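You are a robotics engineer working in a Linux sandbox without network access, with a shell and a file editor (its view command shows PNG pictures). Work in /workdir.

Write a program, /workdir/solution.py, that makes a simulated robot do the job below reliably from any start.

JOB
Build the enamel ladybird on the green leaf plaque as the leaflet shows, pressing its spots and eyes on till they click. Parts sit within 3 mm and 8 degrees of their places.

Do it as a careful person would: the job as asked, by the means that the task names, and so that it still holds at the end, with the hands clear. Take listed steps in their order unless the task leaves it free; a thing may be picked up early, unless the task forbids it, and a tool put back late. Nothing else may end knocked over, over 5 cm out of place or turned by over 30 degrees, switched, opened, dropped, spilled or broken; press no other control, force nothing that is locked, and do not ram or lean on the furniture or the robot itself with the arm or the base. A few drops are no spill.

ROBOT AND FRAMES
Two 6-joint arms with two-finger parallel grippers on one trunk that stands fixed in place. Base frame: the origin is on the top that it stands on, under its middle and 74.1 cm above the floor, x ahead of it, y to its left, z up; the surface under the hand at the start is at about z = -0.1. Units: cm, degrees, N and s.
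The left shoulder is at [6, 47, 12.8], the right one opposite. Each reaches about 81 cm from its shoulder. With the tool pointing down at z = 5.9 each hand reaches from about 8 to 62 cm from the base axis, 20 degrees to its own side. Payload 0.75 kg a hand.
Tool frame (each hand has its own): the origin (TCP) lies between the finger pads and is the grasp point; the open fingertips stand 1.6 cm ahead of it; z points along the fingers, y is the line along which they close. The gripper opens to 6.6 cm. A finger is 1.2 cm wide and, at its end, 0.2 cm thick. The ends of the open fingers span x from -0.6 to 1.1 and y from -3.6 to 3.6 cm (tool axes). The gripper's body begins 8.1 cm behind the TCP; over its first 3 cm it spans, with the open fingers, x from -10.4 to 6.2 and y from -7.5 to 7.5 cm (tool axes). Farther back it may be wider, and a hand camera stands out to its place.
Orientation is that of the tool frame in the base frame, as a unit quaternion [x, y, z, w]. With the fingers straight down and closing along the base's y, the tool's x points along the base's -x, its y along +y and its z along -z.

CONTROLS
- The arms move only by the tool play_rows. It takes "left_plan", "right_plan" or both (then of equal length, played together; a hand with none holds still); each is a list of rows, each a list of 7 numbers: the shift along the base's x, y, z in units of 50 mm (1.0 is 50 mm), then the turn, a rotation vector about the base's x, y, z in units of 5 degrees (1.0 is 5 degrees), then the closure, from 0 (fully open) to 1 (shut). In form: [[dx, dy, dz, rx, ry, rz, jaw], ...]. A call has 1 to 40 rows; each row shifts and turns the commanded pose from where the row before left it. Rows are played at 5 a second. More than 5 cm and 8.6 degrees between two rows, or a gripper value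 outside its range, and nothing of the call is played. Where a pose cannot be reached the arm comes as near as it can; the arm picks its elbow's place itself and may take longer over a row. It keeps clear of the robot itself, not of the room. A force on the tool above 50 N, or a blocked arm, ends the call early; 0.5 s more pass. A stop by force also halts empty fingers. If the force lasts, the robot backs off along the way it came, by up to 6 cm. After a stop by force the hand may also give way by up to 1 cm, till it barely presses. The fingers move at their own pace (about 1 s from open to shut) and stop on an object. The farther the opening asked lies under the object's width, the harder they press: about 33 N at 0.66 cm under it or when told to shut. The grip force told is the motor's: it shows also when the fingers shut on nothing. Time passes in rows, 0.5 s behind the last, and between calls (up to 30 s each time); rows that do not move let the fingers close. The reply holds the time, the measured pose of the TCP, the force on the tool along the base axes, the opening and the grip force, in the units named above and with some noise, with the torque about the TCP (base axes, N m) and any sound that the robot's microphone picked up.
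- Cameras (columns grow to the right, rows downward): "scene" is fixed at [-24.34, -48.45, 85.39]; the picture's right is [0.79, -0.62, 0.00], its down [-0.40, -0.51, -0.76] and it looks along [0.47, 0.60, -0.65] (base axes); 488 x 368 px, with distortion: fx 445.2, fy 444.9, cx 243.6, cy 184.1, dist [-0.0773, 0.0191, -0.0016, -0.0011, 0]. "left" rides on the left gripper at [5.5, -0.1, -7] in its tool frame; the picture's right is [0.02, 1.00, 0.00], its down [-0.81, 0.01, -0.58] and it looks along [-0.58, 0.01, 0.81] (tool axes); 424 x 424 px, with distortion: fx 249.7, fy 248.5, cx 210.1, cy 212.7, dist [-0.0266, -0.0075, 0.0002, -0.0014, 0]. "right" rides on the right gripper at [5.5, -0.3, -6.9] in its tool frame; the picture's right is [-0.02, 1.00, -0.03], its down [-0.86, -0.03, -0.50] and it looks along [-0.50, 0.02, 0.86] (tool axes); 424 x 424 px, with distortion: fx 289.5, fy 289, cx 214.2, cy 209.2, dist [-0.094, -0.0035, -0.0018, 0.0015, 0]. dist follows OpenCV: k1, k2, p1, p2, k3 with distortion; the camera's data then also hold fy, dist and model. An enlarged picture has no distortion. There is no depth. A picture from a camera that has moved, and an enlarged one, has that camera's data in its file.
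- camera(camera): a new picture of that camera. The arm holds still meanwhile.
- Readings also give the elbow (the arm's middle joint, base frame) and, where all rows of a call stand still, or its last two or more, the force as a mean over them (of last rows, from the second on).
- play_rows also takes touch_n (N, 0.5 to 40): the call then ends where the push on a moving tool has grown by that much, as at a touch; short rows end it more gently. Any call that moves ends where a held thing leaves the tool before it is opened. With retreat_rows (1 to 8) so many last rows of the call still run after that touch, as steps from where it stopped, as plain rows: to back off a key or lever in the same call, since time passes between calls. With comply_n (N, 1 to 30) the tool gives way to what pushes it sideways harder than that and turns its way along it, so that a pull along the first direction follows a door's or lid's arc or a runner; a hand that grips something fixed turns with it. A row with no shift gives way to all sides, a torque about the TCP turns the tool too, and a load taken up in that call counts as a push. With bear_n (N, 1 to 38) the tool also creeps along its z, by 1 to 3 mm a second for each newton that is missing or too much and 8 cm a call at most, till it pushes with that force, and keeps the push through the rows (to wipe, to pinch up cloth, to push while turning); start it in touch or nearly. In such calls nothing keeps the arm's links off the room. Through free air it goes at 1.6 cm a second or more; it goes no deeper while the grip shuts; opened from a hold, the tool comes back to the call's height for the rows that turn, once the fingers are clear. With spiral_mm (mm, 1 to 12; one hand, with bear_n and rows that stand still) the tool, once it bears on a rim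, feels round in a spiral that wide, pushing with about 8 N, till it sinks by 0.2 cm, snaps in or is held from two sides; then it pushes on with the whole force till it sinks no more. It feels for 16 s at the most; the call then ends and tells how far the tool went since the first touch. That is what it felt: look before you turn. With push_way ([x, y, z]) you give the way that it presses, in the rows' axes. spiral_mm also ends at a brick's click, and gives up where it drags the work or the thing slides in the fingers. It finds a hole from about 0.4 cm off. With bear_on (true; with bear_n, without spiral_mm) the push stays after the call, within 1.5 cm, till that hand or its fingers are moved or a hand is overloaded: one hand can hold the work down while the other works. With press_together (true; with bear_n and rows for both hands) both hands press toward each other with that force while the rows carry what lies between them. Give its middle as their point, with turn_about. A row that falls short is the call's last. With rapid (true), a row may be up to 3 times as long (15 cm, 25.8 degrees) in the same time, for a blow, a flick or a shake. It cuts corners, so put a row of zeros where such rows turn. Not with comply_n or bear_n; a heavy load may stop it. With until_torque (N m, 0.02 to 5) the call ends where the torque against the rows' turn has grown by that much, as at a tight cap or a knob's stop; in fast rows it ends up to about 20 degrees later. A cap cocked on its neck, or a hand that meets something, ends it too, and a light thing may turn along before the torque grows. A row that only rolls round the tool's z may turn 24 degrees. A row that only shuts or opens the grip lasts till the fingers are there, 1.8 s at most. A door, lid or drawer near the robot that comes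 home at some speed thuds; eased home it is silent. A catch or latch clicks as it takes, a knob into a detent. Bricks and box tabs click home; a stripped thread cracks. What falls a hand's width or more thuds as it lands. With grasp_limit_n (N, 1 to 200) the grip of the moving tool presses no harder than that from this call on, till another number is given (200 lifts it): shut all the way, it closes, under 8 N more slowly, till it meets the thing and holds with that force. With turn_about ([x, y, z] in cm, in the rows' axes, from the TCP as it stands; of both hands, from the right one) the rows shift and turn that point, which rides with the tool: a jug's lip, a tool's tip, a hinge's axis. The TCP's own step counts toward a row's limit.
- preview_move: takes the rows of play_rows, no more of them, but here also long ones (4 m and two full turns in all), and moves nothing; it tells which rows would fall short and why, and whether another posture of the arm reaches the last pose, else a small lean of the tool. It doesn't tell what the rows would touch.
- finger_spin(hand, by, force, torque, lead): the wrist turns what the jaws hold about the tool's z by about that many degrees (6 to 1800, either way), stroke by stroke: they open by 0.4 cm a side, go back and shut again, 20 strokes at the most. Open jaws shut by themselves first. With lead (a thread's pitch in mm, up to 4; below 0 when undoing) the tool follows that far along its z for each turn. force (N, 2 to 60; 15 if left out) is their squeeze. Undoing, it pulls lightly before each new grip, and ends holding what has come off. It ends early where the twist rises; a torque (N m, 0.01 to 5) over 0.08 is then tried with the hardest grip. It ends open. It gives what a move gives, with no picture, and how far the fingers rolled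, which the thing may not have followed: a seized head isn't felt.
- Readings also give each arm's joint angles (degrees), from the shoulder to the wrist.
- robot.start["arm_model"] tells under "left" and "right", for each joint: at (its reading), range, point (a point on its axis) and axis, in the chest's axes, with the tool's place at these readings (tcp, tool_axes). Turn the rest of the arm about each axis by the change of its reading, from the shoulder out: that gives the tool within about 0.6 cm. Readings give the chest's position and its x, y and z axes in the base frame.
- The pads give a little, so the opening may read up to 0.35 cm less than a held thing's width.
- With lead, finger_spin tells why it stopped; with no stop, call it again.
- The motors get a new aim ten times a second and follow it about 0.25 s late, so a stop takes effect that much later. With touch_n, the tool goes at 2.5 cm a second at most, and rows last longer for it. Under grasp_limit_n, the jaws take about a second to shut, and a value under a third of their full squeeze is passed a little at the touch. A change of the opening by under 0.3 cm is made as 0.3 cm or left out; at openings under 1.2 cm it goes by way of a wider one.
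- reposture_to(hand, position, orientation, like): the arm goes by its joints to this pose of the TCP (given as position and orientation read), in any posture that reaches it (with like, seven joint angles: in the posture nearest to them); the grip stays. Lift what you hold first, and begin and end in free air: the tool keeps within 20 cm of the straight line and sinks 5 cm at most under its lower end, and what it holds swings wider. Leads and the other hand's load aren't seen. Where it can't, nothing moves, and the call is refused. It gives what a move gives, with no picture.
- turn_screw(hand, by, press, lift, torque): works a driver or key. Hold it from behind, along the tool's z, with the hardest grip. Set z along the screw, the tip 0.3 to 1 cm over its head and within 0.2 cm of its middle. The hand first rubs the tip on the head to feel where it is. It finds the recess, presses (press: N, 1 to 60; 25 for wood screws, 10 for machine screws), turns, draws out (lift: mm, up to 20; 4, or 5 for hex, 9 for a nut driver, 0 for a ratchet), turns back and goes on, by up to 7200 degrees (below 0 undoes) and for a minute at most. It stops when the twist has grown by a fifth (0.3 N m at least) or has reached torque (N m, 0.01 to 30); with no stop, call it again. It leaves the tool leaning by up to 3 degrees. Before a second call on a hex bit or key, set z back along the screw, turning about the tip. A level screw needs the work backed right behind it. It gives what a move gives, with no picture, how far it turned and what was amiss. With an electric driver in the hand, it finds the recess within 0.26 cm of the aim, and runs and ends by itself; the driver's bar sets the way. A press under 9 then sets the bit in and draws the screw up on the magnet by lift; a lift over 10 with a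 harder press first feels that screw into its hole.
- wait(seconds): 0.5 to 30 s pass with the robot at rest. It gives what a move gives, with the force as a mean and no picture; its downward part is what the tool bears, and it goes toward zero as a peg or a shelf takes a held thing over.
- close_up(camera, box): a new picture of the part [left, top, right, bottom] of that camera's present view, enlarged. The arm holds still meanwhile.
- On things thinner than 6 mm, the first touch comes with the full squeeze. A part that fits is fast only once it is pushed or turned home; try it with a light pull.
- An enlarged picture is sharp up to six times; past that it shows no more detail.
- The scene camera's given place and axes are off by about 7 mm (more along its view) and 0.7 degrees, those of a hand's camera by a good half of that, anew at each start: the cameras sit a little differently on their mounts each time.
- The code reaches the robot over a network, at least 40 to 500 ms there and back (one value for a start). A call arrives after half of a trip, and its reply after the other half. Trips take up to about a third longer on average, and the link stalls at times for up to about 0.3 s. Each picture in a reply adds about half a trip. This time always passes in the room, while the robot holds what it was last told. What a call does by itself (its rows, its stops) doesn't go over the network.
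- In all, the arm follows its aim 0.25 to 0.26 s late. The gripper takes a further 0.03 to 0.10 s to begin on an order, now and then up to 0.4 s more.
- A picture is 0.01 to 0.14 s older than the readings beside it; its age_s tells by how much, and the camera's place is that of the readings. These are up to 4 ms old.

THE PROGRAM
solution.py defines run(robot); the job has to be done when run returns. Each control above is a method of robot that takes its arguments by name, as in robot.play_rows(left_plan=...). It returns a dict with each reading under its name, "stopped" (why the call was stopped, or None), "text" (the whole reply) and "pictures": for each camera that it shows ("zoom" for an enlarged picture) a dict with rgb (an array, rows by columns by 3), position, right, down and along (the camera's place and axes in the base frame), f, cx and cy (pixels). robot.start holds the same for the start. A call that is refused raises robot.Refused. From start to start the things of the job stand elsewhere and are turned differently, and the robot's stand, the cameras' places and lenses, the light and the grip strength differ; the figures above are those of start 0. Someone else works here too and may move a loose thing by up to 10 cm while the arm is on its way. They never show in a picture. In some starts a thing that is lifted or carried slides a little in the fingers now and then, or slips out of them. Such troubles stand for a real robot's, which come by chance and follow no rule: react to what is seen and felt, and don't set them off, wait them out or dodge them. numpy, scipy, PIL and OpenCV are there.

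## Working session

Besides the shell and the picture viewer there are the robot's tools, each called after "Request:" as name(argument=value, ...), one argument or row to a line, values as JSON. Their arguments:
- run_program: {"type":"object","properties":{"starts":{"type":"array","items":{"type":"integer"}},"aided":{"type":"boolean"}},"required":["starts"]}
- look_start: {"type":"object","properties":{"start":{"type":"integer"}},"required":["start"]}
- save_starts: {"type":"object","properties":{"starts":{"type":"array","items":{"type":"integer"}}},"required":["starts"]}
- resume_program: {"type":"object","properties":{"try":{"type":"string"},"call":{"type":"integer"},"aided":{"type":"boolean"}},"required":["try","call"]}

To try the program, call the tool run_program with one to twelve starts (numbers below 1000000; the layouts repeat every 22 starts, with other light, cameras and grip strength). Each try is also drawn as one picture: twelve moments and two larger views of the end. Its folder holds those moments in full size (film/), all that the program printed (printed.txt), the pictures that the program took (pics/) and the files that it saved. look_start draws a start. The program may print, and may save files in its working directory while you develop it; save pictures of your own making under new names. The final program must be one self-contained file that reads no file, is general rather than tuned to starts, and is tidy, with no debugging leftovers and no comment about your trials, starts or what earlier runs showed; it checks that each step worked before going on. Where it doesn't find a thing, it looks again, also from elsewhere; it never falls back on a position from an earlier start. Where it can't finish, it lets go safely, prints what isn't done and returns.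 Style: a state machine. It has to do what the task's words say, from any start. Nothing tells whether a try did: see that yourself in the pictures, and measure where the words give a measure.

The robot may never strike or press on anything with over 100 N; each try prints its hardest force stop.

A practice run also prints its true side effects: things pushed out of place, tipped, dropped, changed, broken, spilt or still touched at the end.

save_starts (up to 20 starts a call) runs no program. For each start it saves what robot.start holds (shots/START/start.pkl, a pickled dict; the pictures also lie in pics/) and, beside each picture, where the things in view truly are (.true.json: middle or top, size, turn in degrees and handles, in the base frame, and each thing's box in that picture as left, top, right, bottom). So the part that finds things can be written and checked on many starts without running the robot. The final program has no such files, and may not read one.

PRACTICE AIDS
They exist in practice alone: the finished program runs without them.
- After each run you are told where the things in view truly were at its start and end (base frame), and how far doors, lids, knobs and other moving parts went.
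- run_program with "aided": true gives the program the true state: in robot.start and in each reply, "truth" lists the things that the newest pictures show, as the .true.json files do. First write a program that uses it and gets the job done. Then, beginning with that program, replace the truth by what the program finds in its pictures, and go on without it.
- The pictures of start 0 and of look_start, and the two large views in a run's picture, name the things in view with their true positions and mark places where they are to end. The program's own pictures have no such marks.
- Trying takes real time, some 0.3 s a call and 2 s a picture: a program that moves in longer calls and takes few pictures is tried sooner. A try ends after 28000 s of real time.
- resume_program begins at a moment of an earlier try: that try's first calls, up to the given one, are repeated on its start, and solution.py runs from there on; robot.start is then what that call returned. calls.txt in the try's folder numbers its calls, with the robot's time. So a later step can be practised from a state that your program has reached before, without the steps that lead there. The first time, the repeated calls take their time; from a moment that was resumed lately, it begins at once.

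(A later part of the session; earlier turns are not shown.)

```bash
cd /workdir && cat src/10_geometry.py src/20_kit.py src/60_finding.py
```

```text
import collections
import copy
import itertools
import re

import cv2
import numpy as np
from scipy.spatial import ConvexHull
from scipy.spatial.transform import Rotation


# ---------------------------------------------------------------- poses (cm, degrees)

def rot(vector):
    """Rotation matrix of a rotation vector."""
    return cv2.Rodrigues(np.radians(np.asarray(vector, float)))[0]


def rotvec(matrix):
    axis = (matrix - matrix.T)[[2, 0, 1], [1, 2, 0]] / 2
    sine = np.sqrt(axis @ axis)
    if sine < 1e-3 and np.trace(matrix) < 0:
        return Rotation.from_matrix(matrix).as_rotvec(degrees=True)
    return axis * np.degrees(np.arctan2(sine, (np.trace(matrix) - 1) / 2)) / (sine + 1e-15)


def pose(position=(0, 0, 0), turn=(0, 0, 0)):
    """4 x 4 transform; turn is a rotation vector or a matrix."""
    t = np.eye(4)
    t[:3, :3] = turn if np.ndim(turn) == 2 else rot(turn)
    t[:3, 3] = position
    return t


def flat(x, y, z, yaw):
    return pose((x, y, z), (0, 0, yaw))


def inv(t):
    return np.linalg.inv(t)


def apply(t, points):
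    return np.asarray(points, float) @ t[:3, :3].T + t[:3, 3]


def scaling(size):
    return np.diag([size, size, size, 1.0])


def yaw_of(t):
    return np.degrees(np.arctan2(t[1, 0] - t[0, 1], t[0, 0] + t[1, 1]))


def tilt_of(t):
    return np.degrees(np.arccos(np.clip(t[2, 2], -1, 1)))


def wrap(angle):
    return (angle + 180) % 360 - 180


def norm(vector):
    return np.linalg.norm(vector, axis=-1)


def circle(x, y, radius, count=24):
    a = np.arange(count) * 2 * np.pi / count
    return np.c_[x + radius * np.cos(a), y + radius * np.sin(a)]


def level(outline, z):
    return np.c_[outline, np.full(len(outline), z)]


# ---------------------------------------------------------------- solids

class Solid:
    """A convex body, with the rims of its holes or marks as closed lines."""

    def __init__(self, points, rims=()):
        self.points = np.vstack([points, *rims])
        hull = ConvexHull(points)
        self.planes = np.unique(hull.equations.round(5), axis=0)
        self.centre = (points.max(0) + points.min(0)) / 2
        self.radius = norm(points - self.centre).max()
        ends, faces = [], []
        for i, others in enumerate(hull.neighbors):
            for k, j in enumerate(others):
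                if i < j and hull.equations[i, :3] @ hull.equations[j, :3] < 0.99999:
                    ends.append(np.delete(hull.simplices[i], k))
                    faces.append(hull.equations[[i, j]])
        sharp = [a[:3] @ b[:3] < 0.45 for a, b in faces]
        first = len(points)
        for rim in rims:
            face = self.planes[np.argmax(self.planes @ np.append(rim.mean(0), 1))]
            for k in range(len(rim)):
                ends.append((first + k, first + (k + 1) % len(rim)))
                faces.append((face, face))
                sharp.append(True)
            first += len(rim)
        self.ends, self.faces, self.sharp = np.array(ends), np.array(faces), np.array(sharp)

    def at(self, t):
        """A copy that is moved, and perhaps scaled."""
        other, size = copy.copy(self), norm(t[:3, 0])
        other.points, other.centre, other.radius = apply(t, self.points), apply(t, self.centre), size * self.radius
        other.planes, other.faces = size * self.planes @ inv(t), size * self.faces @ inv(t)
        return other

    def edges(self, eye):
        """Index pairs of the outline and the sharp edges that face the eye."""
        facing = (self.faces @ np.append(eye, 1) > 0).sum(1)
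        return self.ends[(facing == 1) | ((facing == 2) & self.sharp)]

    def hides(self, points, eye, margin):
        """Which of the points this body, grown by the margin, hides from the eye."""
        rays = eye - points
        off = norm(np.cross(self.centre - points, rays)) / norm(rays)
        near = np.flatnonzero(off < self.radius + 2 * abs(margin))
        height = points[near] @ self.planes[:, :3].T + self.planes[:, 3] - margin
        slope = rays[near] @ self.planes[:, :3].T + 1e-12
        cut = -height / slope
        enter = np.where(slope < 0, cut, 0).max(1, initial=0)
        leave = np.where(slope > 0, cut, 1).min(1, initial=1)
        hidden = np.zeros(len(points), bool)
        hidden[near] = enter < leave
        return hidden

    def distance(self, points):
        """About how far the points lie outside the body."""
        return (points @ self.planes[:, :3].T + self.planes[:, 3]).max(1)


def clearance(solids, points, enough=5.0):
    """About how far the points stay from all the solids."""
    least = enough
    middle = points.mean(0)
    radius = norm(points - middle).max()
    for solid in solids:
        if norm(solid.centre - middle) - solid.radius - radius < least:
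            least = min(least, solid.distance(points).min())
    return least


def inset(outline, by):
    """A convex outline moved inward."""
    along = np.roll(outline, -1, 0) - outline
    normal = along[:, ::-1] * [-1, 1] / norm(along)[:, None]
    normal *= np.sign(normal[0] @ (outline.mean(0) - outline[0]))
    before = np.roll(normal, 1, 0)
    return outline + by * (normal + before) / (1 + (normal * before).sum(1))[:, None]


def prism(outline, low, high, bevel=0.0, rims=()):
    outline = np.asarray(outline, float)
    layers = [level(outline, low), level(outline, high - bevel)]
    if bevel:
        layers.append(level(inset(outline, bevel), high))
    return Solid(np.vstack(layers), rims)


def lathe(x, y, profile, count=24, rims=()):
    """A turned body from (radius, z) pairs."""
    return Solid(np.vstack([level(circle(x, y, r, count), z) for r, z in profile]), rims)


def box(x0, x1, y0, y1):
    return np.array([(x0, y0), (x1, y0), (x1, y1), (x0, y1)], float)


def mirrored(half):
    return np.vstack([half, np.multiply(half, [1, -1])[::-1]])


def footprint(solids, spacing=0.3):
    """Points along the outline of the solids as seen from above, and their outward normals."""
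    hulls = [ConvexHull(solid.points[:, :2]) for solid in solids]
    points, normals = [], []
    for hull in hulls:
        corners = hull.points[np.append(hull.vertices, hull.vertices[0])]
        way = np.append(0, np.cumsum(norm(np.diff(corners, axis=0))))
        for mark in np.linspace(0, way[-1], int(way[-1] / spacing), endpoint=False):
            point = np.array([np.interp(mark, way, corners[:, 0]), np.interp(mark, way, corners[:, 1]), 1])
            if all((other.equations @ point).max() > -0.01 for other in hulls):
                points.append(point[:2])
                normals.append(hull.equations[np.argmax(hull.equations @ point), :2])
    return np.array(points), np.array(normals)

# ---------------------------------------------------------------- the kit at its nominal size
# Plaque frame: origin on the table under its middle, x toward the ladybird's head.

LEAF_TOP, BODY_TOP, PIN_TOP = 0.9, 2.0, 3.7
SHELL_TOP = BODY_TOP + 1.1
LEG_PINS = [(0.4, 4.0, 62), (-2.6, 4.4, 90), (-5.8, 3.6, 120)]
FEELER_PIN = (7.05, 1.4, 28)
WING_PINS = [(-0.4, 1.9), (-3.9, 2.4), (-7.2, 1.65)]
COLLAR_PIN, HEAD_PIN = (3.05, 2.0), (5.5, 1.3)
SOCKET = [level(circle(0, 0, 0.35), 0)]


def plaque_solids():
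    def pin(x, y, low, high):
        return lathe(x, y, [(0.295, low), (0.295, high - 0.17), (0.182, high)], 16,
                     [level(circle(x, y, 0.182, 16), high)])

    a = np.radians(np.arange(0, 360, 10))
    leaf = np.c_[12.95 * np.cos(a), 11.15 * np.sin(a) * (1 - 0.1 * np.cos(a))]
    body = mirrored([(5.976, 1.783), (3.783, 2.686), (-4.05, 3.053), (-8.179, 1.742)])
    solids = [prism(leaf, 0.24, LEAF_TOP, 0.02), prism(body, LEAF_TOP, 1.97)]
    for side in (1, -1):
        for x, y, heading in LEG_PINS + [FEELER_PIN]:
            solids.append(pin(x, side * y, LEAF_TOP, 1.88))
            for edge in (1, -1):
                guide = level(box(1.83, 2.77, 0.437 * edge, 0.702 * edge), 0)
                guide = apply(flat(x, side * y, 0, side * heading), guide)
                solids.append(prism(guide[:, :2], LEAF_TOP, 1.3))
        solids += [pin(x, side * y, 1.97, PIN_TOP) for x, y in WING_PINS + [HEAD_PIN]]
        solids.append(pin(COLLAR_PIN[0], side * COLLAR_PIN[1], 1.97, 3.0))
    return solids


def plate(outline, holes, thickness):
    return prism(outline, 0, thickness, rims=[level(circle(x, y, 0.352), thickness) for x, y in holes])


def limb_solids(length, foot):
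    """Ring about the origin, shaft along x, round foot."""
    return [plate(circle(0, 0, 0.74, 32), [(0, 0)], 0.99),
            prism(box(0.65, length - foot + 0.1, -0.33, 0.33), 0, 0.94),
            lathe(length, 0, [(foot, 0), (foot, 0.75), (foot - 0.06, 0.9), (foot - 0.2, 0.99)], 32)]


def wing_solids(side):
    a = np.linspace(np.arccos(4.38 / 6.79), np.pi - 0.017, 28)
    outline = np.vstack([(1.97, 0.095), np.c_[6.79 * np.cos(a) - 2.41, 5.57 * np.sin(a)]])
    return [plate(outline * [1, side], [(x, side * y) for x, y in WING_PINS], 1.11)]


def collar_solids():
    outline = mirrored([(2.14, 4.18), (3.24, 3.7), (4.04, 2.87)])
    return [plate(outline, mirrored([COLLAR_PIN]), 1.06)]


def head_solids():
    a = np.radians(np.linspace(-90, 90, 25))
    return [plate(np.c_[4.21 + 3.79 * np.cos(a), 2.8 * np.sin(a)], mirrored([HEAD_PIN]), 1.09)]


def spot_solids():
    return [lathe(0, 0, [(0.98, 0), (0.98, 0.8), (0.9, 1.08), (0.835, 1.21), (0.35, 1.39)], 32,
                  SOCKET + [level(circle(0, 0, 0.835, 32), 1.21)])]


def eye_solids():
    dome = [(0.792 * np.cos(a), 0.847 + 0.45 * np.sin(a)) for a in np.radians(np.arange(0, 65, 16))]
    return [lathe(0, 0, [(0.792, 0)] + dome, 32, SOCKET), prism(circle(0, 0, 0.34), 1.0, 1.275)]


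class Kind:
    """A kind of part. pinches are where the pads can close on it (x, y, yaw, width), the best first."""

    def __init__(self, name, colour, solids, pinches, tip_height, holes=((0, 0),)):
        self.name, self.colour, self.solids = name, colour, solids
        self.pinches, self.tip_height, self.holes = pinches, tip_height, level(holes, 0)
        self.points = np.vstack([solid.points for solid in solids])
        self.height = self.points[:, 2].max()
        self.round, self.limb = name in ("spot", "eye"), name in ("leg", "feeler")
        self.convincing = 0.5 if name == "spot" else 0.7 if self.limb else 0.8      # share of its edges found
        self.rim, self.normals = footprint(solids)
        self.middle = np.append((self.rim.max(0) + self.rim.min(0)) / 2, self.height / 2)
        self.radius = norm(self.points - self.middle).max()


class Seat:
    """A part's place on the plaque, and how far its pins stand above that."""

    def __init__(self, kind, place, pin_top):
        self.kind, self.pose, self.pin = kind, flat(*place), pin_top - place[2]
        self.solids = [solid.at(self.pose) for solid in kind.solids]


PLAQUE = plaque_solids()
LEG = Kind("leg", "black", limb_solids(4.82, 0.58),
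           [(1.7, 0, 0, 0.7), (2.5, 0, 0, 0.7), (3.4, 0, 0, 0.7), (0, 0, 0, 1.48), (4.82, 0, 0, 1.16)], 0.33)
FEELER = Kind("feeler", "gold", limb_solids(4.08, 0.71),
              [(1.7, 0, 0, 0.7), (2.6, 0, 0, 0.7), (0, 0, 0, 1.48), (4.08, 0, 0, 1.42)], 0.33)
LEFT_WING = Kind("left wing case", "red", wing_solids(1), [(x, 2.83, 0, 5.5) for x in (-2.41, -1.4, -3.4)], 0.42,
                 mirrored(WING_PINS)[:3])
RIGHT_WING = Kind("right wing case", "red", wing_solids(-1), [(x, -2.83, 0, 5.5) for x in (-2.41, -1.4, -3.4)], 0.42,
                  mirrored(WING_PINS)[3:])
COLLAR = Kind("collar", "white", collar_solids(), [(3.09, y, 90, 1.9) for y in (0, 1.1, -1.1, 2.2, -2.2)], 0.55,
              mirrored([COLLAR_PIN]))
HEAD = Kind("head", "black", head_solids(), [(6.1, y, 90, 3.77) for y in (0, 0.5, -0.5)], 0.4, mirrored([HEAD_PIN]))
SPOT = Kind("spot", "black", spot_solids(), [(0, 0, 0, 1.96)], 0.3)
EYE = Kind("eye", "white", eye_solids(), [(0, 0, 0, 1.58)], 0.3)
KINDS = [LEFT_WING, RIGHT_WING, COLLAR, HEAD, LEG, FEELER, SPOT, EYE]

# The leaflet's steps, in their order.
STEPS = [
    [Seat(LEG, (x, side * y, LEAF_TOP, side * way), 1.88) for side in (1, -1) for x, y, way in LEG_PINS],
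    [Seat(FEELER, (x, side * y, LEAF_TOP, side * way), 1.88) for side in (1, -1) for x, y, way in [FEELER_PIN]],
    [Seat(kind, (0, 0, BODY_TOP, 0), PIN_TOP) for kind in (LEFT_WING, RIGHT_WING)],
    [Seat(COLLAR, (0, 0, BODY_TOP, 0), 3.0), Seat(HEAD, (0, 0, BODY_TOP, 0), PIN_TOP)],
    [Seat(SPOT, (x, y, SHELL_TOP, 0), PIN_TOP) for x, y in mirrored(WING_PINS)],
    [Seat(EYE, (x, y, SHELL_TOP, 0), PIN_TOP) for x, y in mirrored([HEAD_PIN])],
]


# ---------------------------------------------------------------- finding parts

CELLS = 5       # per cm, in a picture's plan view
WAYS = 24       # directions of an edge's normal


def silhouette(solids, picture, placed):
    mask = np.zeros(picture.rgb.shape[:2], np.uint8)
    for solid in solids:
        pixels = picture.project(apply(placed, solid.points)).clip(-9000, 9000)
        cv2.fillConvexPoly(mask, cv2.convexHull(np.round(pixels * 8).astype(np.int32)), 1, shift=3)
    return mask


class PlanView:
    """A picture's edges as seen from above, sorted by their direction."""

    def __init__(self, picture, z, middle, half):
        self.z, self.corner = z, np.asarray(middle)[:2] - half
        count = int(2 * half * CELLS)
        self.xy = np.dstack(np.mgrid[:count, :count]) / CELLS + self.corner
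        toward = picture.camera[:2, 3] - self.xy
        (low, _), (high, self.shown) = (self._edges(picture, height) for height in (z, z + 1))
        self.shown &= norm(toward) < 1.35 * (picture.camera[2, 3] - z)
        self.answers = []
        for k, normal in enumerate(circle(0, 0, 1, WAYS)):
            k %= WAYS // 2
            answer = np.maximum(high[k], low[k] * (toward @ normal > 0))
            self.answers.append(np.pad(cv2.blur(cv2.dilate(answer, np.ones((2, 2))), (2, 2), anchor=(0, 0)), 8 * CELLS))

    def _edges(self, picture, z):
        pixels = picture.project(apply(inv(picture.camera), np.dstack([self.xy, np.full(self.xy.shape[:2], z)])))
        fingers = cv2.dilate(silhouette(picture.fingers[0], picture, picture.fingers[1]), np.ones((17, 17)))
        shown = picture.shows(pixels) & (picture.sample(pixels.clip(-9, 999), fingers) == 0)
        fine = picture.f / (picture.camera[2, 3] - z) / CELLS
        tone = picture.sample(pixels.clip(-9, 999), cv2.GaussianBlur(picture.tone, (0, 0), 0.3 * fine))
        gx, gy = cv2.Sobel(tone, -1, 0, 1) / 4, cv2.Sobel(tone, -1, 1, 0) / 4
        xx, yy, xy = (gx * gx).sum(2), (gy * gy).sum(2), (gx * gy).sum(2)
        whole = xx + yy + 1e-3
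        strength = whole / (whole + 400) * shown
        return [((c * c * xx + s * s * yy + 2 * c * s * xy) / whole) ** 4 * strength
                for c, s in circle(0, 0, 1, WAYS)[:WAYS // 2].astype(np.float32)], shown

    def matches(self, kind, size, least=0.55):
        """Poses where the kind's outline lies on edges, the best first."""
        yaws = [0] if kind.round else np.arange(0, 360, 7.5)
        every = 1 + len(kind.rim) // 60
        best, best_yaw = np.zeros((2, *self.shown.shape), np.float32)
        count = len(best)
        for yaw in yaws:
            turn = rot((0, 0, yaw))[:2, :2]
            cells = np.round((kind.rim[::every] - kind.middle[:2]) @ turn.T * size * CELLS).astype(int) + 8 * CELLS
            ways = np.round(np.arctan2(*(kind.normals[::every] @ turn.T).T[::-1]) / 2 / np.pi * WAYS).astype(int)
            score = sum(self.answers[k][i:i + count, j:j + count] for k, (i, j) in zip(ways, cells)) / len(cells)
            best_yaw[score > best] = yaw
            best = np.maximum(best, score)
        peaks = np.argwhere((best >= cv2.dilate(best, np.ones((7, 7)))) & (best > least) & self.shown)
        return [(best[i, j], flat(*self.xy[i, j], self.z, best_yaw[i, j]) @ pose(-size * kind.middle * [1, 1, 0]))
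                for i, j in sorted(peaks, key=lambda peak: -best[tuple(peak)])]


def fit_part(kind, size, pictures, guess, things=(), fallen=False, slack=0.0, blur=0.25, play=0.0):
    """Fits a part among things that may hide it; its height and tilt too, if it has fallen on them.

    play is how far the cameras may disagree.
    """
    spread = np.array((1, 1, 1, 20, 20, 20) if fallen else
                      (1, 1, 0.03, 0, 0, 0 if kind.round and tilt_of(guess) < 20 else 10))
    spread = np.r_[spread, (play, play, 0) * len(pictures)]
    freedoms, middle = np.eye(len(spread))[spread > 0], pose(kind.middle * size)
    views = [inv(picture.camera) for picture in pictures]
    near = [solid for solid in things if solid.distance((guess @ middle)[None, :3, 3])[0] < kind.radius + 2]

    def where(x):
        return moved(guess @ middle, x @ freedoms[:, :6]) @ inv(middle)

    def place(x):
        placed, shifts = where(x) @ scaling(size), (x @ freedoms[:, 6:]).reshape(-1, 3)
        return [pose(shift) @ view @ placed for shift, view in zip(shifts, views)]

    screens = [[picture.fingers] + [(near, view, -0.1)] * bool(near) for picture, view in zip(pictures, views)]
    fit = Fit(kind.solids, pictures, place, spread[spread > 0], screens, slack, blur)
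    fit.pose = where(fit.x)
    return fit


def turned(kind, size, where, turn):
    """A part's pose, turned about its middle and its own axes."""
    return where @ pose(kind.middle * size, turn) @ pose(-kind.middle * size)


def fit_either_way(kind, size, picture, guess, slack=0.0):
    """Fits a part that lies flat; of a leg or a feeler, it also finds which end has the hole."""
    return max((fit_part(kind, size, [picture], turned(kind, size, guess, (0, 0, half)), slack=slack)
                for half in (0, 180)[:1 + kind.limb]), key=lambda fit: fit.support)


def has_colour(kind, picture, placed, cast, exactly=False):
    """Whether the picture has the kind's colour about or exactly there; cast is the table's colour to that camera."""
    mask = silhouette(kind.solids, picture, placed)
    free = silhouette(picture.fingers[0], picture, picture.fingers[1]) == 0
    away = cv2.distanceTransform(1 - mask, cv2.DIST_L2, 3) * placed[2, 3] / picture.f
    around = picture.rgb[free & (away > 0.3) & (away < 1.2)] + 10.0
    inside = picture.rgb[free & (cv2.erode(mask, np.ones((3, 3))) > 0)] + 10.0
    if min(len(around), len(inside)) < 5:
        return False
    dark, light = np.percentile(inside.max(1), (50 if exactly else 15, 80)) / np.percentile(around.max(1), 70)
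    red, green, blue = np.log(inside / cast).T
    redness, yellowness = np.median(red - green), np.median((red + green) / 2 - blue)
    grey = abs(redness) < 0.15 and yellowness < 0.12
    return {"red": redness > 0.3, "gold": yellowness > 0.12 and -0.05 < redness < 0.4,
            "black": grey and (dark < 0.75 or kind is HEAD), "white": grey and light > 0.9}[kind.colour]


class Part:
    """A loose part, and how well it matched."""

    def __init__(self, kind, where, size, score):
        self.kind, self.pose, self.size, self.score = kind, where, size, score

    @property
    def placed(self):
        return self.pose @ scaling(self.size)

    @property
    def middle(self):
        return apply(self.placed, self.kind.middle)

    @property
    def solids(self):
        return [solid.at(self.placed) for solid in self.kind.solids]

    def overlaps(self, solids):
        core = level(self.kind.rim - 0.25 * self.kind.normals, 0.5)
        return clearance(solids, apply(self.placed, np.vstack([core, self.kind.middle]))) < 0

    def clashes(self, other):
        return (norm(other.middle - self.middle) < other.kind.radius + self.kind.radius
                and (self.overlaps(other.solids) or other.overlaps(self.solids)))


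def find_parts(picture, kinds, size, z, middle, cast):
    """What looks like parts of these kinds, lying flat on the level z around a point; the best first."""
    view, parts = PlanView(picture, z, middle, 18), []
    for kind in kinds:
        for score, guess in view.matches(kind, size)[:24]:
            if has_colour(kind, picture, inv(picture.camera) @ guess @ scaling(size), cast):
                fit = fit_either_way(kind, size, picture, guess)
                if score + fit.support > 1.33:
                    parts.append(Part(kind, fit.pose, size, score + fit.support))
    return sorted(parts, key=lambda part: 0.2 * part.kind.round - part.score)


def suspects(picture, kind, size, table, middle, cast, known):
    """Rough matches, at any height, that might be a fallen part and are none of the known ones."""
    matches = [match for height in (0, 1.4, 2.8)
               for match in PlanView(picture, table + height, middle, 14).matches(kind, size, 0.3)[:30]]
    back, found = inv(picture.camera), []
    for score, guess in sorted(matches, key=lambda match: -match[0]):
        part = Part(kind, guess, size, score)
        ray = apply(back, part.middle)
        if all(norm(np.cross(apply(back, other.middle), ray)) > 0.9 * norm(ray) for other in known + found) \
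                and has_colour(kind, picture, back @ part.placed, cast):
            found.append(part)
    return found


def fit_fallen(suspect, eye, pictures, table, things):
    """Fits a part that may lie anyhow, somewhere on the line from the eye through the suspect."""
    kind, size, ray = suspect.kind, suspect.size, suspect.middle - eye

    def best(guesses, blur):
        return max((fit_part(kind, size, pictures, guess, things, True, blur=blur) for guess in guesses),
                   key=lambda fit: fit.support * min(fit.count, 150))

    fit = best([pose(ray / ray[2] * (table + height - suspect.pose[2, 3])) @ suspect.pose
                for height in (0, 0.9, 1.7, 2.5, 3.3, 4.2)], 0.5)
    if kind.round:
        turns = [np.eye(3), rot((0, 180, 0))] + [rot((0, 0, yaw)) @ rot((0, 90, 0)) for yaw in range(0, 360, 45)]
    else:
        turns = [rot((0, 0, yaw)) @ rot((roll, 0, 0)) for yaw in (0, 180) for roll in (0, 25, -25, 80, -80)]
    fit = best([turned(kind, size, fit.pose, turn) for turn in turns], 0.3)
    fit = fit_part(kind, size, pictures, fit.pose, things, True, blur=0.12, play=0.08)
    return Part(kind, fit.pose, size, fit.support)
```

```bash
cd /workdir && cat src/30_vision.py src/40_arm.py
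```

```text
# ---------------------------------------------------------------- fitting solids to pictures

class Picture:
    """An undistorted picture; points are given in its camera's frame."""

    def __init__(self, data):
        self.rgb = np.asarray(data["rgb"])
        self.f = float(data["f"])
        self.middle = np.array([data["cx"], data["cy"]], float) - 0.5
        self.shape = np.array(self.rgb.shape[1::-1])
        axes = np.column_stack([data["right"], data["down"], data["along"]])
        self.told = pose(data["position"], Rotation.from_matrix(axes).as_matrix())
        self.tone = cv2.GaussianBlur(np.sqrt(self.rgb.astype(np.float32) + 40) * 22, (0, 0), 0.7)

    def project(self, points):
        return self.middle + self.f * points[..., :2] / np.maximum(points[..., 2:], 0.1)

    def ray(self, pixels):
        xy = (np.asarray(pixels, float) - self.middle) / self.f
        return np.concatenate([xy, np.ones_like(xy[..., :1])], -1)

    def shows(self, pixels, margin=3):
        return ((pixels > margin) & (pixels < self.shape - 1 - margin)).all(-1)

    def sample(self, pixels, image=None):
        image = self.tone if image is None else image
        return cv2.remap(image, pixels.astype(np.float32), None, cv2.INTER_LINEAR,
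                         borderMode=cv2.BORDER_REPLICATE)

    def edges_near(self, pixels, normals, reach):
        """Offsets and strengths of the colour steps along each normal."""
        steps = np.arange(-reach - 2, reach + 3)
        line = pixels[:, None] + steps[:, None] * normals[:, None]
        side = (normals[:, ::-1] * [1, -1])[:, None]
        strips = [self.sample(line + k * side) for k in (-2, -1, 0, 1, 2)]
        mean = sum(strips) / 5
        across = norm(mean[:, 2:] - mean[:, :-2])
        along = norm(strips[4] - strips[0])[:, 2:-2] / 2
        left, peak, right = across[:, :-2], across[:, 1:-1], across[:, 2:]
        found = (peak > left) & (peak >= right) & (peak > 1.3 * along)
        shift = 0.5 * (right - left) / np.maximum(2 * peak - left - right, 1e-3)
        strength = np.where(found, np.maximum(peak - EDGE_NOISE, 0), 0)
        return steps[2:-2] + np.clip(shift, -0.5, 0.5), strength


EDGE_NOISE = 2.5


def outline_samples(solids, placed, picture, screens=(), spacing=5.0):
    """Points on the visible edges of the solids (their frame), and the edges' ways.

    placed takes the solids into the camera's frame; screens are (solids, placed,
    margin) of other things that may stand in the way.
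    """
    eye = inv(placed)[:3, 3]
    ends = np.vstack([solid.points[solid.edges(eye)] for solid in solids])
    seen = apply(placed, ends)
    pixels = picture.project(seen)
    length = np.minimum(norm(pixels[:, 1] - pixels[:, 0]), 1500) * (seen[..., 2].min(1) > 1)
    length *= (pixels.max(1) > 0).all(1) & (pixels.min(1) < picture.shape).all(1)
    total = np.cumsum(length)
    marks = np.arange(spacing / 2, total[-1], spacing)
    edge = np.searchsorted(total, marks)
    ways = ends[edge, 0] - ends[edge, 1]
    points = ends[edge, 1] + ways * ((total[edge] - marks) / length[edge])[:, None]
    keep = picture.shows(picture.project(apply(placed, points)))
    points, ways = points[keep], ways[keep]
    for bodies, where, margin in [(solids, placed, -0.004), *screens]:
        back = inv(where)
        local = apply(back @ placed, points)
        keep = ~np.any([body.hides(local, back[:3, 3], margin) for body in bodies], 0)
        points, ways = points[keep], ways[keep]
    return points, ways / norm(ways)[:, None]


def outline_pixels(points, ways, placed, picture):
    pixels = picture.project(apply(placed, points))
    along = picture.project(apply(placed, points + 0.01 * ways)) - pixels
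    return pixels, along[:, ::-1] * [1, -1] / (norm(along)[:, None] + 1e-9)


def best_shift(picture, pixels, normals, reach):
    """The shift in the picture, within reach, that lays an outline best on its edges."""
    shrink = max(1.0, reach / 24)
    tone = cv2.resize(picture.tone, None, fx=1 / shrink, fy=1 / shrink, interpolation=cv2.INTER_AREA)
    gx, gy = cv2.Sobel(tone, -1, 1, 0) / 4, cv2.Sobel(tone, -1, 0, 1) / 4
    whole = (gx * gx + gy * gy).sum(2) + 1e-6
    r = int(np.ceil(reach / shrink))
    cells = np.round((pixels + 0.5) / shrink - 0.5).astype(int).clip(0, np.array(whole.shape[::-1]) - 1)
    bins = np.round(np.arctan2(normals[:, 1], normals[:, 0]) / np.pi * 12).astype(int) % 12
    score = np.zeros((2 * r + 1, 2 * r + 1))
    for k in np.unique(bins):
        part = ((gx * np.cos(k * np.pi / 12) + gy * np.sin(k * np.pi / 12)) ** 2).sum(2)
        answer = (part / whole) ** 4 * part / (part + 100)
        answer = np.pad(cv2.GaussianBlur(answer, (0, 0), 1.0), r)
        for u, v in cells[bins == k]:
            score += answer[v:v + 2 * r + 1, u:u + 2 * r + 1]
    grid = np.mgrid[-r:r + 1, -r:r + 1]
    score *= 1 - 0.15 * (grid ** 2).sum(0) / r ** 2
    v, u = np.unravel_index(score.argmax(), score.shape)
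    return np.array([u - r, v - r]) * shrink


class Fit:
    """Moves solids till their edges lie on those of one or more pictures.

    place(x) gives, for each picture, the solids' transform into its camera's frame.
    x starts at zero and is expected within spread. slack is how far off (cm) the
    solids may be at first. support tells what share of their edges was found.
    """

    def __init__(self, solids, pictures, place, spread, screens=None, slack=0.0, blur=0.12):
        self.solids, self.pictures, self.place = solids, pictures, place
        self.screens = screens or [()] * len(pictures)
        self.spread = np.asarray(spread, float)
        self.x = np.zeros(len(self.spread))
        self.information = np.diag(self.spread ** -2)
        self.support, self.count = 0.0, 0
        if slack:
            self._slide(slack)
        for width in (blur, blur / 2.5, 0):
            self._settle(width)

    def _samples(self):
        """For each picture: it, the outline's pixels, normals, pixels per cm and Jacobian."""
        steps = self.spread * 1e-3
        nudged = [self.place(self.x + step) for step in np.diag(steps)]
        for k, (picture, placed) in enumerate(zip(self.pictures, self.place(self.x))):
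            points, ways = outline_samples(self.solids, placed, picture, self.screens[k])
            if len(points) < 60:
                points, ways = outline_samples(self.solids, placed, picture, self.screens[k], 2.0)
            if len(points) < 6:
                continue
            pixels, normals = outline_pixels(points, ways, placed, picture)
            moved = [picture.project(apply(other[k], points)) - pixels for other in nudged]
            zoom = picture.f / np.median(apply(placed, points)[:, 2])
            yield picture, pixels, normals, zoom, np.stack(moved, -1) / steps

    def _solve(self, rows, values, weights):
        prior = self.spread ** -2
        self.information = (rows.T * weights) @ rows + np.diag(prior)
        return np.linalg.solve(self.information, (rows.T * weights) @ values - prior * self.x)

    def _slide(self, slack):
        for picture, pixels, normals, zoom, jacobian in self._samples():
            shift = best_shift(picture, pixels, normals, slack * zoom)
            rows = jacobian.reshape(-1, len(self.x))
            self.x = self.x + self._solve(rows, np.tile(shift, len(pixels)), 4 / len(pixels))
            return

    def _settle(self, width):
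        found = []
        for picture, pixels, normals, zoom, jacobian in self._samples():
            sigma = max(width * zoom, 1.2)
            offsets, strength = picture.edges_near(pixels, normals, int(2.5 * sigma + 2))
            found.append((np.einsum("nk,nkp->np", normals, jacobian), offsets,
                          strength / (strength + 12), sigma))
        if not found:
            self.support, self.count = 0.0, 0
            return
        rows = np.vstack([item[0] for item in found])
        step = np.zeros(len(self.x))
        for narrow in (1, 1, 0.85, 0.7, 0.6, 0.5, 0.5, 0.5):
            values, weights, hits = [], [], []
            for own, offsets, trust, sigma in found:
                sigma = max(sigma * narrow, 0.8)
                miss = offsets - (own @ step)[:, None]
                pull = trust * np.exp(-0.5 * (miss / sigma) ** 2)
                total = pull.sum(1)
                values.append((pull * offsets).sum(1) / (total + 1e-9))
                weights.append(total / (total + 0.25) / sigma ** 2 * 0.3)
                hits.append(((trust > 0.1) & (abs(miss) < 1.5)).any(1))
            step = self._solve(rows, np.concatenate(values), np.concatenate(weights))
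        self.x = self.x + step
        self.count = len(rows)
        self.support = np.concatenate(hits).mean()


# ---------------------------------------------------------------- the arms
# Hand frame: origin between the fingertips' ends, z toward the wrist, camera on the -x side.

TOOL_TO_HAND = pose((0.23, 0, 1.9), np.diag([-1.0, 1.0, -1.0]))
HAND_TO_TOOL = inv(TOOL_TO_HAND)
REAL_JOINTS = [0, 1, 3, 4, 5, 6]
FRICTION = np.array([0.32, 0.6, 0.36, 0.2, 0.2, 0.45])      # lead of a joint's aim before it moves
STIFFNESS = np.array([43, 265, 227, 78, 37, 10.4]) * 1.745   # N cm per degree
FULL_OPENING, FULL_STRETCH = 6.63, 58.5
SETTLED = np.array([0.012, 0.012, 0.02, 0.1, 0.1, 0.1])
GRIPPER = np.array([point for block in (
    ((-2.7, 2.7), (-4, 4), (6.5,)),                             # the fingers' roots
    ((-3.2, 0, 3.4), np.linspace(-7.6, 7.6, 7), (8.3, 12.3)),   # their rail
    ((-6.7,), (-1, 1), (8, 10)),                                # the camera
    ((5.5, 8, 10.8), (-2.5, 2.5), (11.5, 16.5)),                # the bracket opposite
    ((-4, 4), (-4, 4), (17, 24)),                               # the wrist
) for point in itertools.product(*block)])


def gap(now, target):
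    """Shift and rotation vector from one pose to another, in base axes."""
    return np.r_[target[:3, 3] - now[:3, 3], rotvec(target[:3, :3] @ now[:3, :3].T)]


def moved(t, by):
    """A pose shifted, and turned about its own origin, in base axes."""
    return pose(t[:3, 3] + by[:3], rot(by[3:]) @ t[:3, :3])


def raised(t, height):
    return pose((0, 0, height)) @ t


def finger(inner, side, length):
    """The end of a finger, without the edges where it is cut off."""
    solid = Solid(np.vstack([level(box(-0.467 - 0.282 * z, 0.467 + 0.153 * z, side * (inner + 0.015 * z),
                                       side * (inner + 0.167 + 0.247 * z)), z) for z in (0, length)]))
    real = solid.points[solid.ends][..., 2].min(1) < length
    solid.ends, solid.faces, solid.sharp = solid.ends[real], solid.faces[real], solid.sharp[real]
    return solid


def finger_solids(opening):
    return [finger(opening / 2 + 0.06, side, 8.0) for side in (1, -1)]


def finger_points(opening):
    """Points on the fingers' corners, for keeping them off things."""
    return np.array([(x, side * (opening / 2 + y), z) for z in (0, 0.35, 0.7, 1.4, 2.2, 3, 5)
                     for x in (-0.467 - 0.282 * z, 0, 0.467 + 0.153 * z)
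                     for y in (0.06, 0.23 + 0.247 * z) for side in (1, -1)])


class Chain:
    """One arm's kinematics, from joint angles to the hand frame and back."""

    def __init__(self, start, side):
        model = start["arm_model"][side]
        chest = pose(np.subtract(start[side + "_position"], model["tcp"]))
        self.zero, self.range, points, axes = (np.array(model[key], float)[REAL_JOINTS]
                                               for key in ("at", "range", "point", "axis"))
        self.points, self.axes = apply(chest, points), axes / norm(axes)[:, None]
        turn = Rotation.from_matrix(np.transpose(model["tool_axes"])).as_matrix()
        self.hand = chest @ pose(model["tcp"], turn) @ TOOL_TO_HAND
        self.shoulder = self.points[1]
        self.wrist = apply(inv(self.hand), self.points[4])

    def jacobian(self, joints):
        """The hand's pose, and its shift and turn per degree of each joint."""
        t, points, axes = np.eye(4), [], []
        for point, axis, angle in zip(self.points, self.axes, joints - self.zero):
            points.append(t[:3, :3] @ point + t[:3, 3])
            axes.append(t[:3, :3] @ axis)
            turn = rot(axis * angle)
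            t = t @ pose(point - turn @ point, turn)
        t = t @ self.hand
        return t, np.vstack([np.radians(np.cross(axes, t[:3, 3] - points)).T, np.transpose(axes)])

    def forward(self, joints):
        return self.jacobian(joints)[0]

    def inverse(self, target, joints, weights=(1, 1, 1, 0.3, 0.3, 0.3), hold=0.0):
        """Joint angles near the given ones that come closest to the target."""
        first, weights = joints, np.array(weights, float)
        for _ in range(30):
            hand, jacobian = self.jacobian(joints)
            rows = jacobian * weights[:, None]
            step = np.linalg.solve(rows.T @ rows + (hold + 1e-5) * np.eye(6),
                                   rows.T @ (gap(hand, target) * weights) + hold * (first - joints))
            joints = joints + step * min(1, 20 / (abs(step).max() + 1e-9))
            joints[:5] = np.clip(joints[:5], *self.range[:5].T)
            if abs(step).max() < 0.01:
                break
        return joints

    def bearing(self, point):
        return np.degrees(np.arctan2(*(point - self.shoulder)[1::-1]))

    def stretch(self, hand):
        return norm(apply(hand, self.wrist) - self.shoulder)

    def _polar(self, joints):
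        """The hand's bearing, reach, height, yaw (with whole turns) and lean."""
        hand = self.forward(joints)
        turned = yaw_of(self.hand) + (joints - self.zero)[[0, 5]] @ np.sign(self.axes[[0, 5], 2])
        lean = rotvec(rot((0, 0, -yaw_of(hand))) @ hand[:3, :3])
        return np.r_[self.bearing(hand[:3, 3]), norm(hand[:2, 3] - self.shoulder[:2]), hand[2, 3],
                     turned + wrap(yaw_of(hand) - turned), lean]

    def route(self, begin, end, drawn_in=0.0):
        """Joint angles along a way round the shoulder that keeps a held part level.

        With drawn_in the hand first comes that share of the way to an easy reach.
        """
        stops = [self._polar(begin), self._polar(end)]
        if drawn_in:
            stops[1:1] = [stop + drawn_in * (28 - stop[1]) * np.eye(7)[1] for stop in stops]
        route = [begin]
        for a, b in zip(stops, stops[1:]):
            count = int(max(abs(b - a) / [2.5, 2, 2, 5, 3, 3, 3])) + 1
            for bearing, reach, z, yaw, *lean in np.linspace(a, b, count + 1)[1:]:
                place = rot((0, 0, bearing)) @ [reach, 0, z] + self.shoulder * [1, 1, 0]
                hand = flat(*place, yaw) @ pose(turn=lean)
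                excess = max(self.stretch(hand) - FULL_STRETCH - 0.5, 0)
                hand[:3, 3] -= rot((0, 0, bearing)) @ [1.1 * excess, 0, 0]
                route.append(self.inverse(hand, route[-1]))
        return route

    def solve(self, target):
        """Elbow-up joint angles for a pose, or None if it is not comfortably in reach."""
        wrist = apply(target, self.wrist)
        if self.stretch(target) > FULL_STRETCH:
            return None
        joints = np.array([0.0, 5.0, 100.0, 0.0, 75.0, 0.0])
        joints[0] = self.zero[0] + self.axes[0, 2] * (self.bearing(wrist) - self.bearing(self.points[4]))
        hand, jacobian = self.jacobian(joints)
        joints[5] = np.sign(jacobian[5, 5]) * yaw_of(target @ inv(hand))
        joints = self.inverse(target, joints)
        joints[5] = wrap(joints[5])
        inside = (joints > self.range[:, 0] + 9).all() and (joints < self.range[:, 1] - 9).all()
        if inside and joints[4] > 15 and abs(gap(self.forward(joints), target)).max() < 0.05:
            return joints
        return None


class Arm:
    """An arm with its camera. Poses are true ones, as far as it has been calibrated."""

    def __init__(self, robot, side):
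        self.robot, self.side = robot, side
        self.chain = Chain(robot.start, side)
        self.offsets = np.zeros(6)      # true joint angles minus read ones
        self.lead = np.zeros(6)         # the joints' aims minus their angles, within friction
        self.excess = np.zeros(6)       # and beyond it, as gathered in fine moves
        self.jaw = self.load = 0.0
        self.clicked = False
        self.read(robot.start)
        self.told_mount = inv(self.hand) @ Picture(robot.start["pictures"][side]).told
        self.mount = self.told_mount

    def read(self, reply):
        told = pose(reply[self.side + "_position"],
                    Rotation.from_quat(reply[self.side + "_orientation"]).as_matrix())
        rounded = np.array(reply[self.side + "_joint angles"], float)[REAL_JOINTS]
        self.angles = self.chain.inverse(told @ TOOL_TO_HAND, rounded, (100, 100, 100, 25, 25, 25), 900)
        self.opening = reply[self.side + "_gripper_width"]
        self.force = np.array(reply[self.side + "_force"], float)
        self.listen(reply)

    def listen(self, reply):
        self.clicked |= bool(re.search("heard:.*(snap|click)", reply["text"]))

    @property
    def holding(self):
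        return self.jaw == 1 and self.opening > 0.15

    @property
    def joints(self):
        return self.angles + self.offsets

    @property
    def hand(self):
        return self.chain.forward(self.joints)

    @property
    def camera(self):
        return self.hand @ self.mount

    def play(self, steps, **options):
        """Plays rows given as shifts (cm) and turns (degrees) of the tool."""
        rows = []
        for step in np.asarray(steps, float):
            count = int(max(norm(step[:3]) / 4, norm(step[3:]) / 7)) + 1
            rows += [(step / count / 5).tolist() + [self.jaw]] * count
        for first in range(0, len(rows), 40):
            reply = self.robot.play_rows(**{self.side + "_plan": rows[first:first + 40]}, **options)
            self.read(reply)
            if reply["stopped"]:
                self.lead, self.excess, self.load = np.zeros(6), np.zeros(6), 0.0
                return False
        return True

    def play_aims(self, aims, **options):
        """Moves the joints' aims through these angles, the first being the present ones."""
        tools = [self.chain.forward(aim) @ HAND_TO_TOOL for aim in aims]
        return self.play([gap(a, b) for a, b in zip(tools, tools[1:])], **options)

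    def reaches(self, target, above):
        """Asks the robot, where the arm has to fold up tightly, whether it can come down on a pose."""
        if self.chain.stretch(target) > 28:
            return True
        route = self.chain.route(self.joints, self.chain.solve(above))
        aims = route[:-1:4] + [route[-1], self.chain.solve(target)]
        tools = [raised(self.chain.forward(joints - self.offsets), -0.4 * (joints is aims[-1])) @ HAND_TO_TOOL
                 for joints in aims]
        rows = [(gap(a, b) / 5).tolist() + [self.jaw] for a, b in zip(tools, tools[1:])]
        reply = self.robot.preview_move(**{self.side + "_plan": rows})
        return not re.search(rf"fall short: [^(]*\b{len(rows)}\b", reply["text"])

    def open_to(self, opening, **options):
        self.jaw = float(np.clip(1 - opening / FULL_OPENING, 0, 1))
        for _ in range(6):
            before = self.opening
            self.play(np.zeros((2, 6)), **options)
            if abs(self.opening - before) < 0.1 or abs(self.opening - opening) < 0.1:
                break

    def has_lost(self):
        """Whether the fingers, given time to shut, hold nothing."""
        self.open_to(0)
        return not self.holding

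    def follow(self, path, turn=True):
        """Leads the hand through nearby poses, a row each, aiming ahead for the friction.

        Rows that turn are less exact than those that only shift, so fine moves do not turn.
        """
        joints, lead = self.joints, self.lead
        steps = []
        for target in path:
            hand, jacobian = self.chain.jacobian(joints)
            wanted, back = gap(hand, target), np.linalg.inv(jacobian)
            step, went = np.zeros(6), np.zeros(6)
            for _ in range(150):
                miss = (wanted - jacobian @ went) * [1, 1, 1, turn, turn, turn]
                step += 0.6 * (miss - np.clip(miss, -SETTLED, SETTLED))
                ahead = lead + back @ step
                went = ahead - np.clip(ahead, -FRICTION, FRICTION)
            joints, lead = joints + went, ahead - went
            steps.append(gap(hand @ HAND_TO_TOOL, moved(hand, step) @ HAND_TO_TOOL) if turn else step)
        if not self.play(steps):
            return False
        ahead = lead + joints - self.joints
        self.lead = np.clip(ahead, -FRICTION, FRICTION)
        self.excess = self.excess + ahead - self.lead
        return True

    def slide(self, target, pace=1.0, turn=True):
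        """A straight move, pace cm a row."""
        hand = self.hand
        way = gap(hand, target)
        count = int(max(norm(way[:3]) / pace, norm(way[3:]) / 4)) + 1
        done = self.follow([moved(hand, way * (k + 1) / count) for k in range(count)], turn)
        self.excess = np.zeros(6)
        return done

    def lift(self, height):
        """Straight up, slowly at first."""
        self.ease()
        hand = self.hand
        self.slide(raised(hand, min(height, 0.8)), 0.12, turn=False)
        return self.slide(raised(hand, height), 0.8, turn=False)

    def lower(self, point, goal, gate, within=0.06):
        """Brings a point of the hand frame straight down on the goal, and tells how far above it ended.

        It passes the height gate only when it is centred, and gives up where something bears it.
        """
        waited, stalled, self.excess = 0, 0, np.zeros(6)
        for _ in range(60):
            miss = goal - apply(self.hand, point)
            height = -miss[2]
            if height < 0.05 or stalled > 6:
                break
            if height > gate and not stalled:
                self.excess = np.zeros(6)
            step = min(np.clip(0.4 * (height - gate), 0.08, 0.4), height)
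            if gate - 0.05 < height < gate + 0.2 and norm(miss[:2]) > within and waited < 6:
                step, waited = 0, waited + 1
            sideways = miss[:2] * (0.3 if stalled > 1 and height < gate else 1)
            if not self.follow([moved(self.hand, np.r_[sideways, -step, 0, 0, 0])], turn=False):
                break
            sunk = height + goal[2] - apply(self.hand, point)[2]
            stalled = 0 if sunk > 0.03 else stalled + (step > 0)
        return apply(self.hand, point)[2] - goal[2]

    def set_down(self, height):
        """Lowers the hand by about this height, or till something bears it; tells how much was left."""
        z, stalled, self.excess = self.hand[2, 3] - height, 0, np.zeros(6)
        while height > 0.05 and stalled < 5 and self.follow([raised(self.hand, -np.clip(height / 2, 0.1, 0.4))], False):
            stalled += self.hand[2, 3] - z > height - 0.03
            height = self.hand[2, 3] - z
        self.ease()
        return height

    def ease(self):
        """Stops pushing on what has held the hand back."""
        back = -(self.chain.jacobian(self.joints)[1] @ self.excess) * [1, 1, 1, 0, 0, 0]
        self.excess = np.zeros(6)
        if norm(back) > 0.15:
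            self.play([back / 3] * 3)

    def wiggle(self, point, angle):
        """Turns the hand to and fro about the upright through one of its points, still bearing down."""
        joints, pivot = self.joints, pose(apply(self.hand, point))
        tools = [pivot @ flat(0, 0, 0, angle * np.sin(phase)) @ inv(pivot) @ self.hand @ HAND_TO_TOOL
                 for phase in np.linspace(0, 2 * np.pi, 17)]
        if self.play([gap(a, b) for a, b in zip(tools, tools[1:])]):
            self.excess = self.excess + joints - self.joints

    def push(self, force):
        """Bears down with this force (N), by aiming each joint as far ahead as it has to give."""
        give = -np.degrees(self.chain.jacobian(self.joints)[1][2]) / STIFFNESS
        ramp = np.r_[np.linspace(self.load, force, int(abs(force - self.load) / 2) + 2), force, force]
        self.load = force
        return self.play_aims([self.angles + give * load for load in ramp])

    def swing(self, route):
        """Plays a route of joint angles through free air."""
        leads = [self.lead]
        for step in np.diff(route, axis=0):
            leads.append(np.clip(leads[-1] + step, -FRICTION, FRICTION))
        aims = [joints - self.offsets + lead for joints, lead in zip(route, leads)]
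        self.lead = leads[-1]
        return self.play_aims(aims + aims[-1:])

    def look(self, points=None, margin=1.15):
        """A picture of the whole view, or enlarged around these points."""
        low, high = np.zeros(2), np.full(2, 424.0)
        if points is not None:
            data = self.robot.start["pictures"][self.side]
            seen = apply(inv(self.camera), points)
            xy = np.clip(seen[:, :2] / np.maximum(seen[:, 2:], 1), -1.1, 1.1)
            r2 = (xy ** 2).sum(1, keepdims=True)
            xy *= 1 + data["dist"][0] * r2 + data["dist"][1] * r2 ** 2
            pixels = np.clip(xy * data["f"] + [data["cx"], data["cy"]], low, high)
            side = np.clip(np.ptp(pixels, axis=0).max() * margin, high[0] / 5.5, high[0])
            low = np.clip((pixels.max(0) + pixels.min(0) - side) / 2, 0, high - side)
            high = low + side
        reply = self.robot.close_up(camera=self.side, box=[float(v) for v in (*low, *high)])
        self.listen(reply)
        picture = Picture(reply["pictures"]["zoom"])
        self.angles = self.chain.inverse(picture.told @ inv(self.told_mount), self.angles)
        picture.side, picture.camera = self.side, self.camera
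        picture.angles, picture.opening = self.angles, self.opening
        picture.fingers = (finger_solids(self.opening), inv(self.mount), 0.12)
        return picture
```

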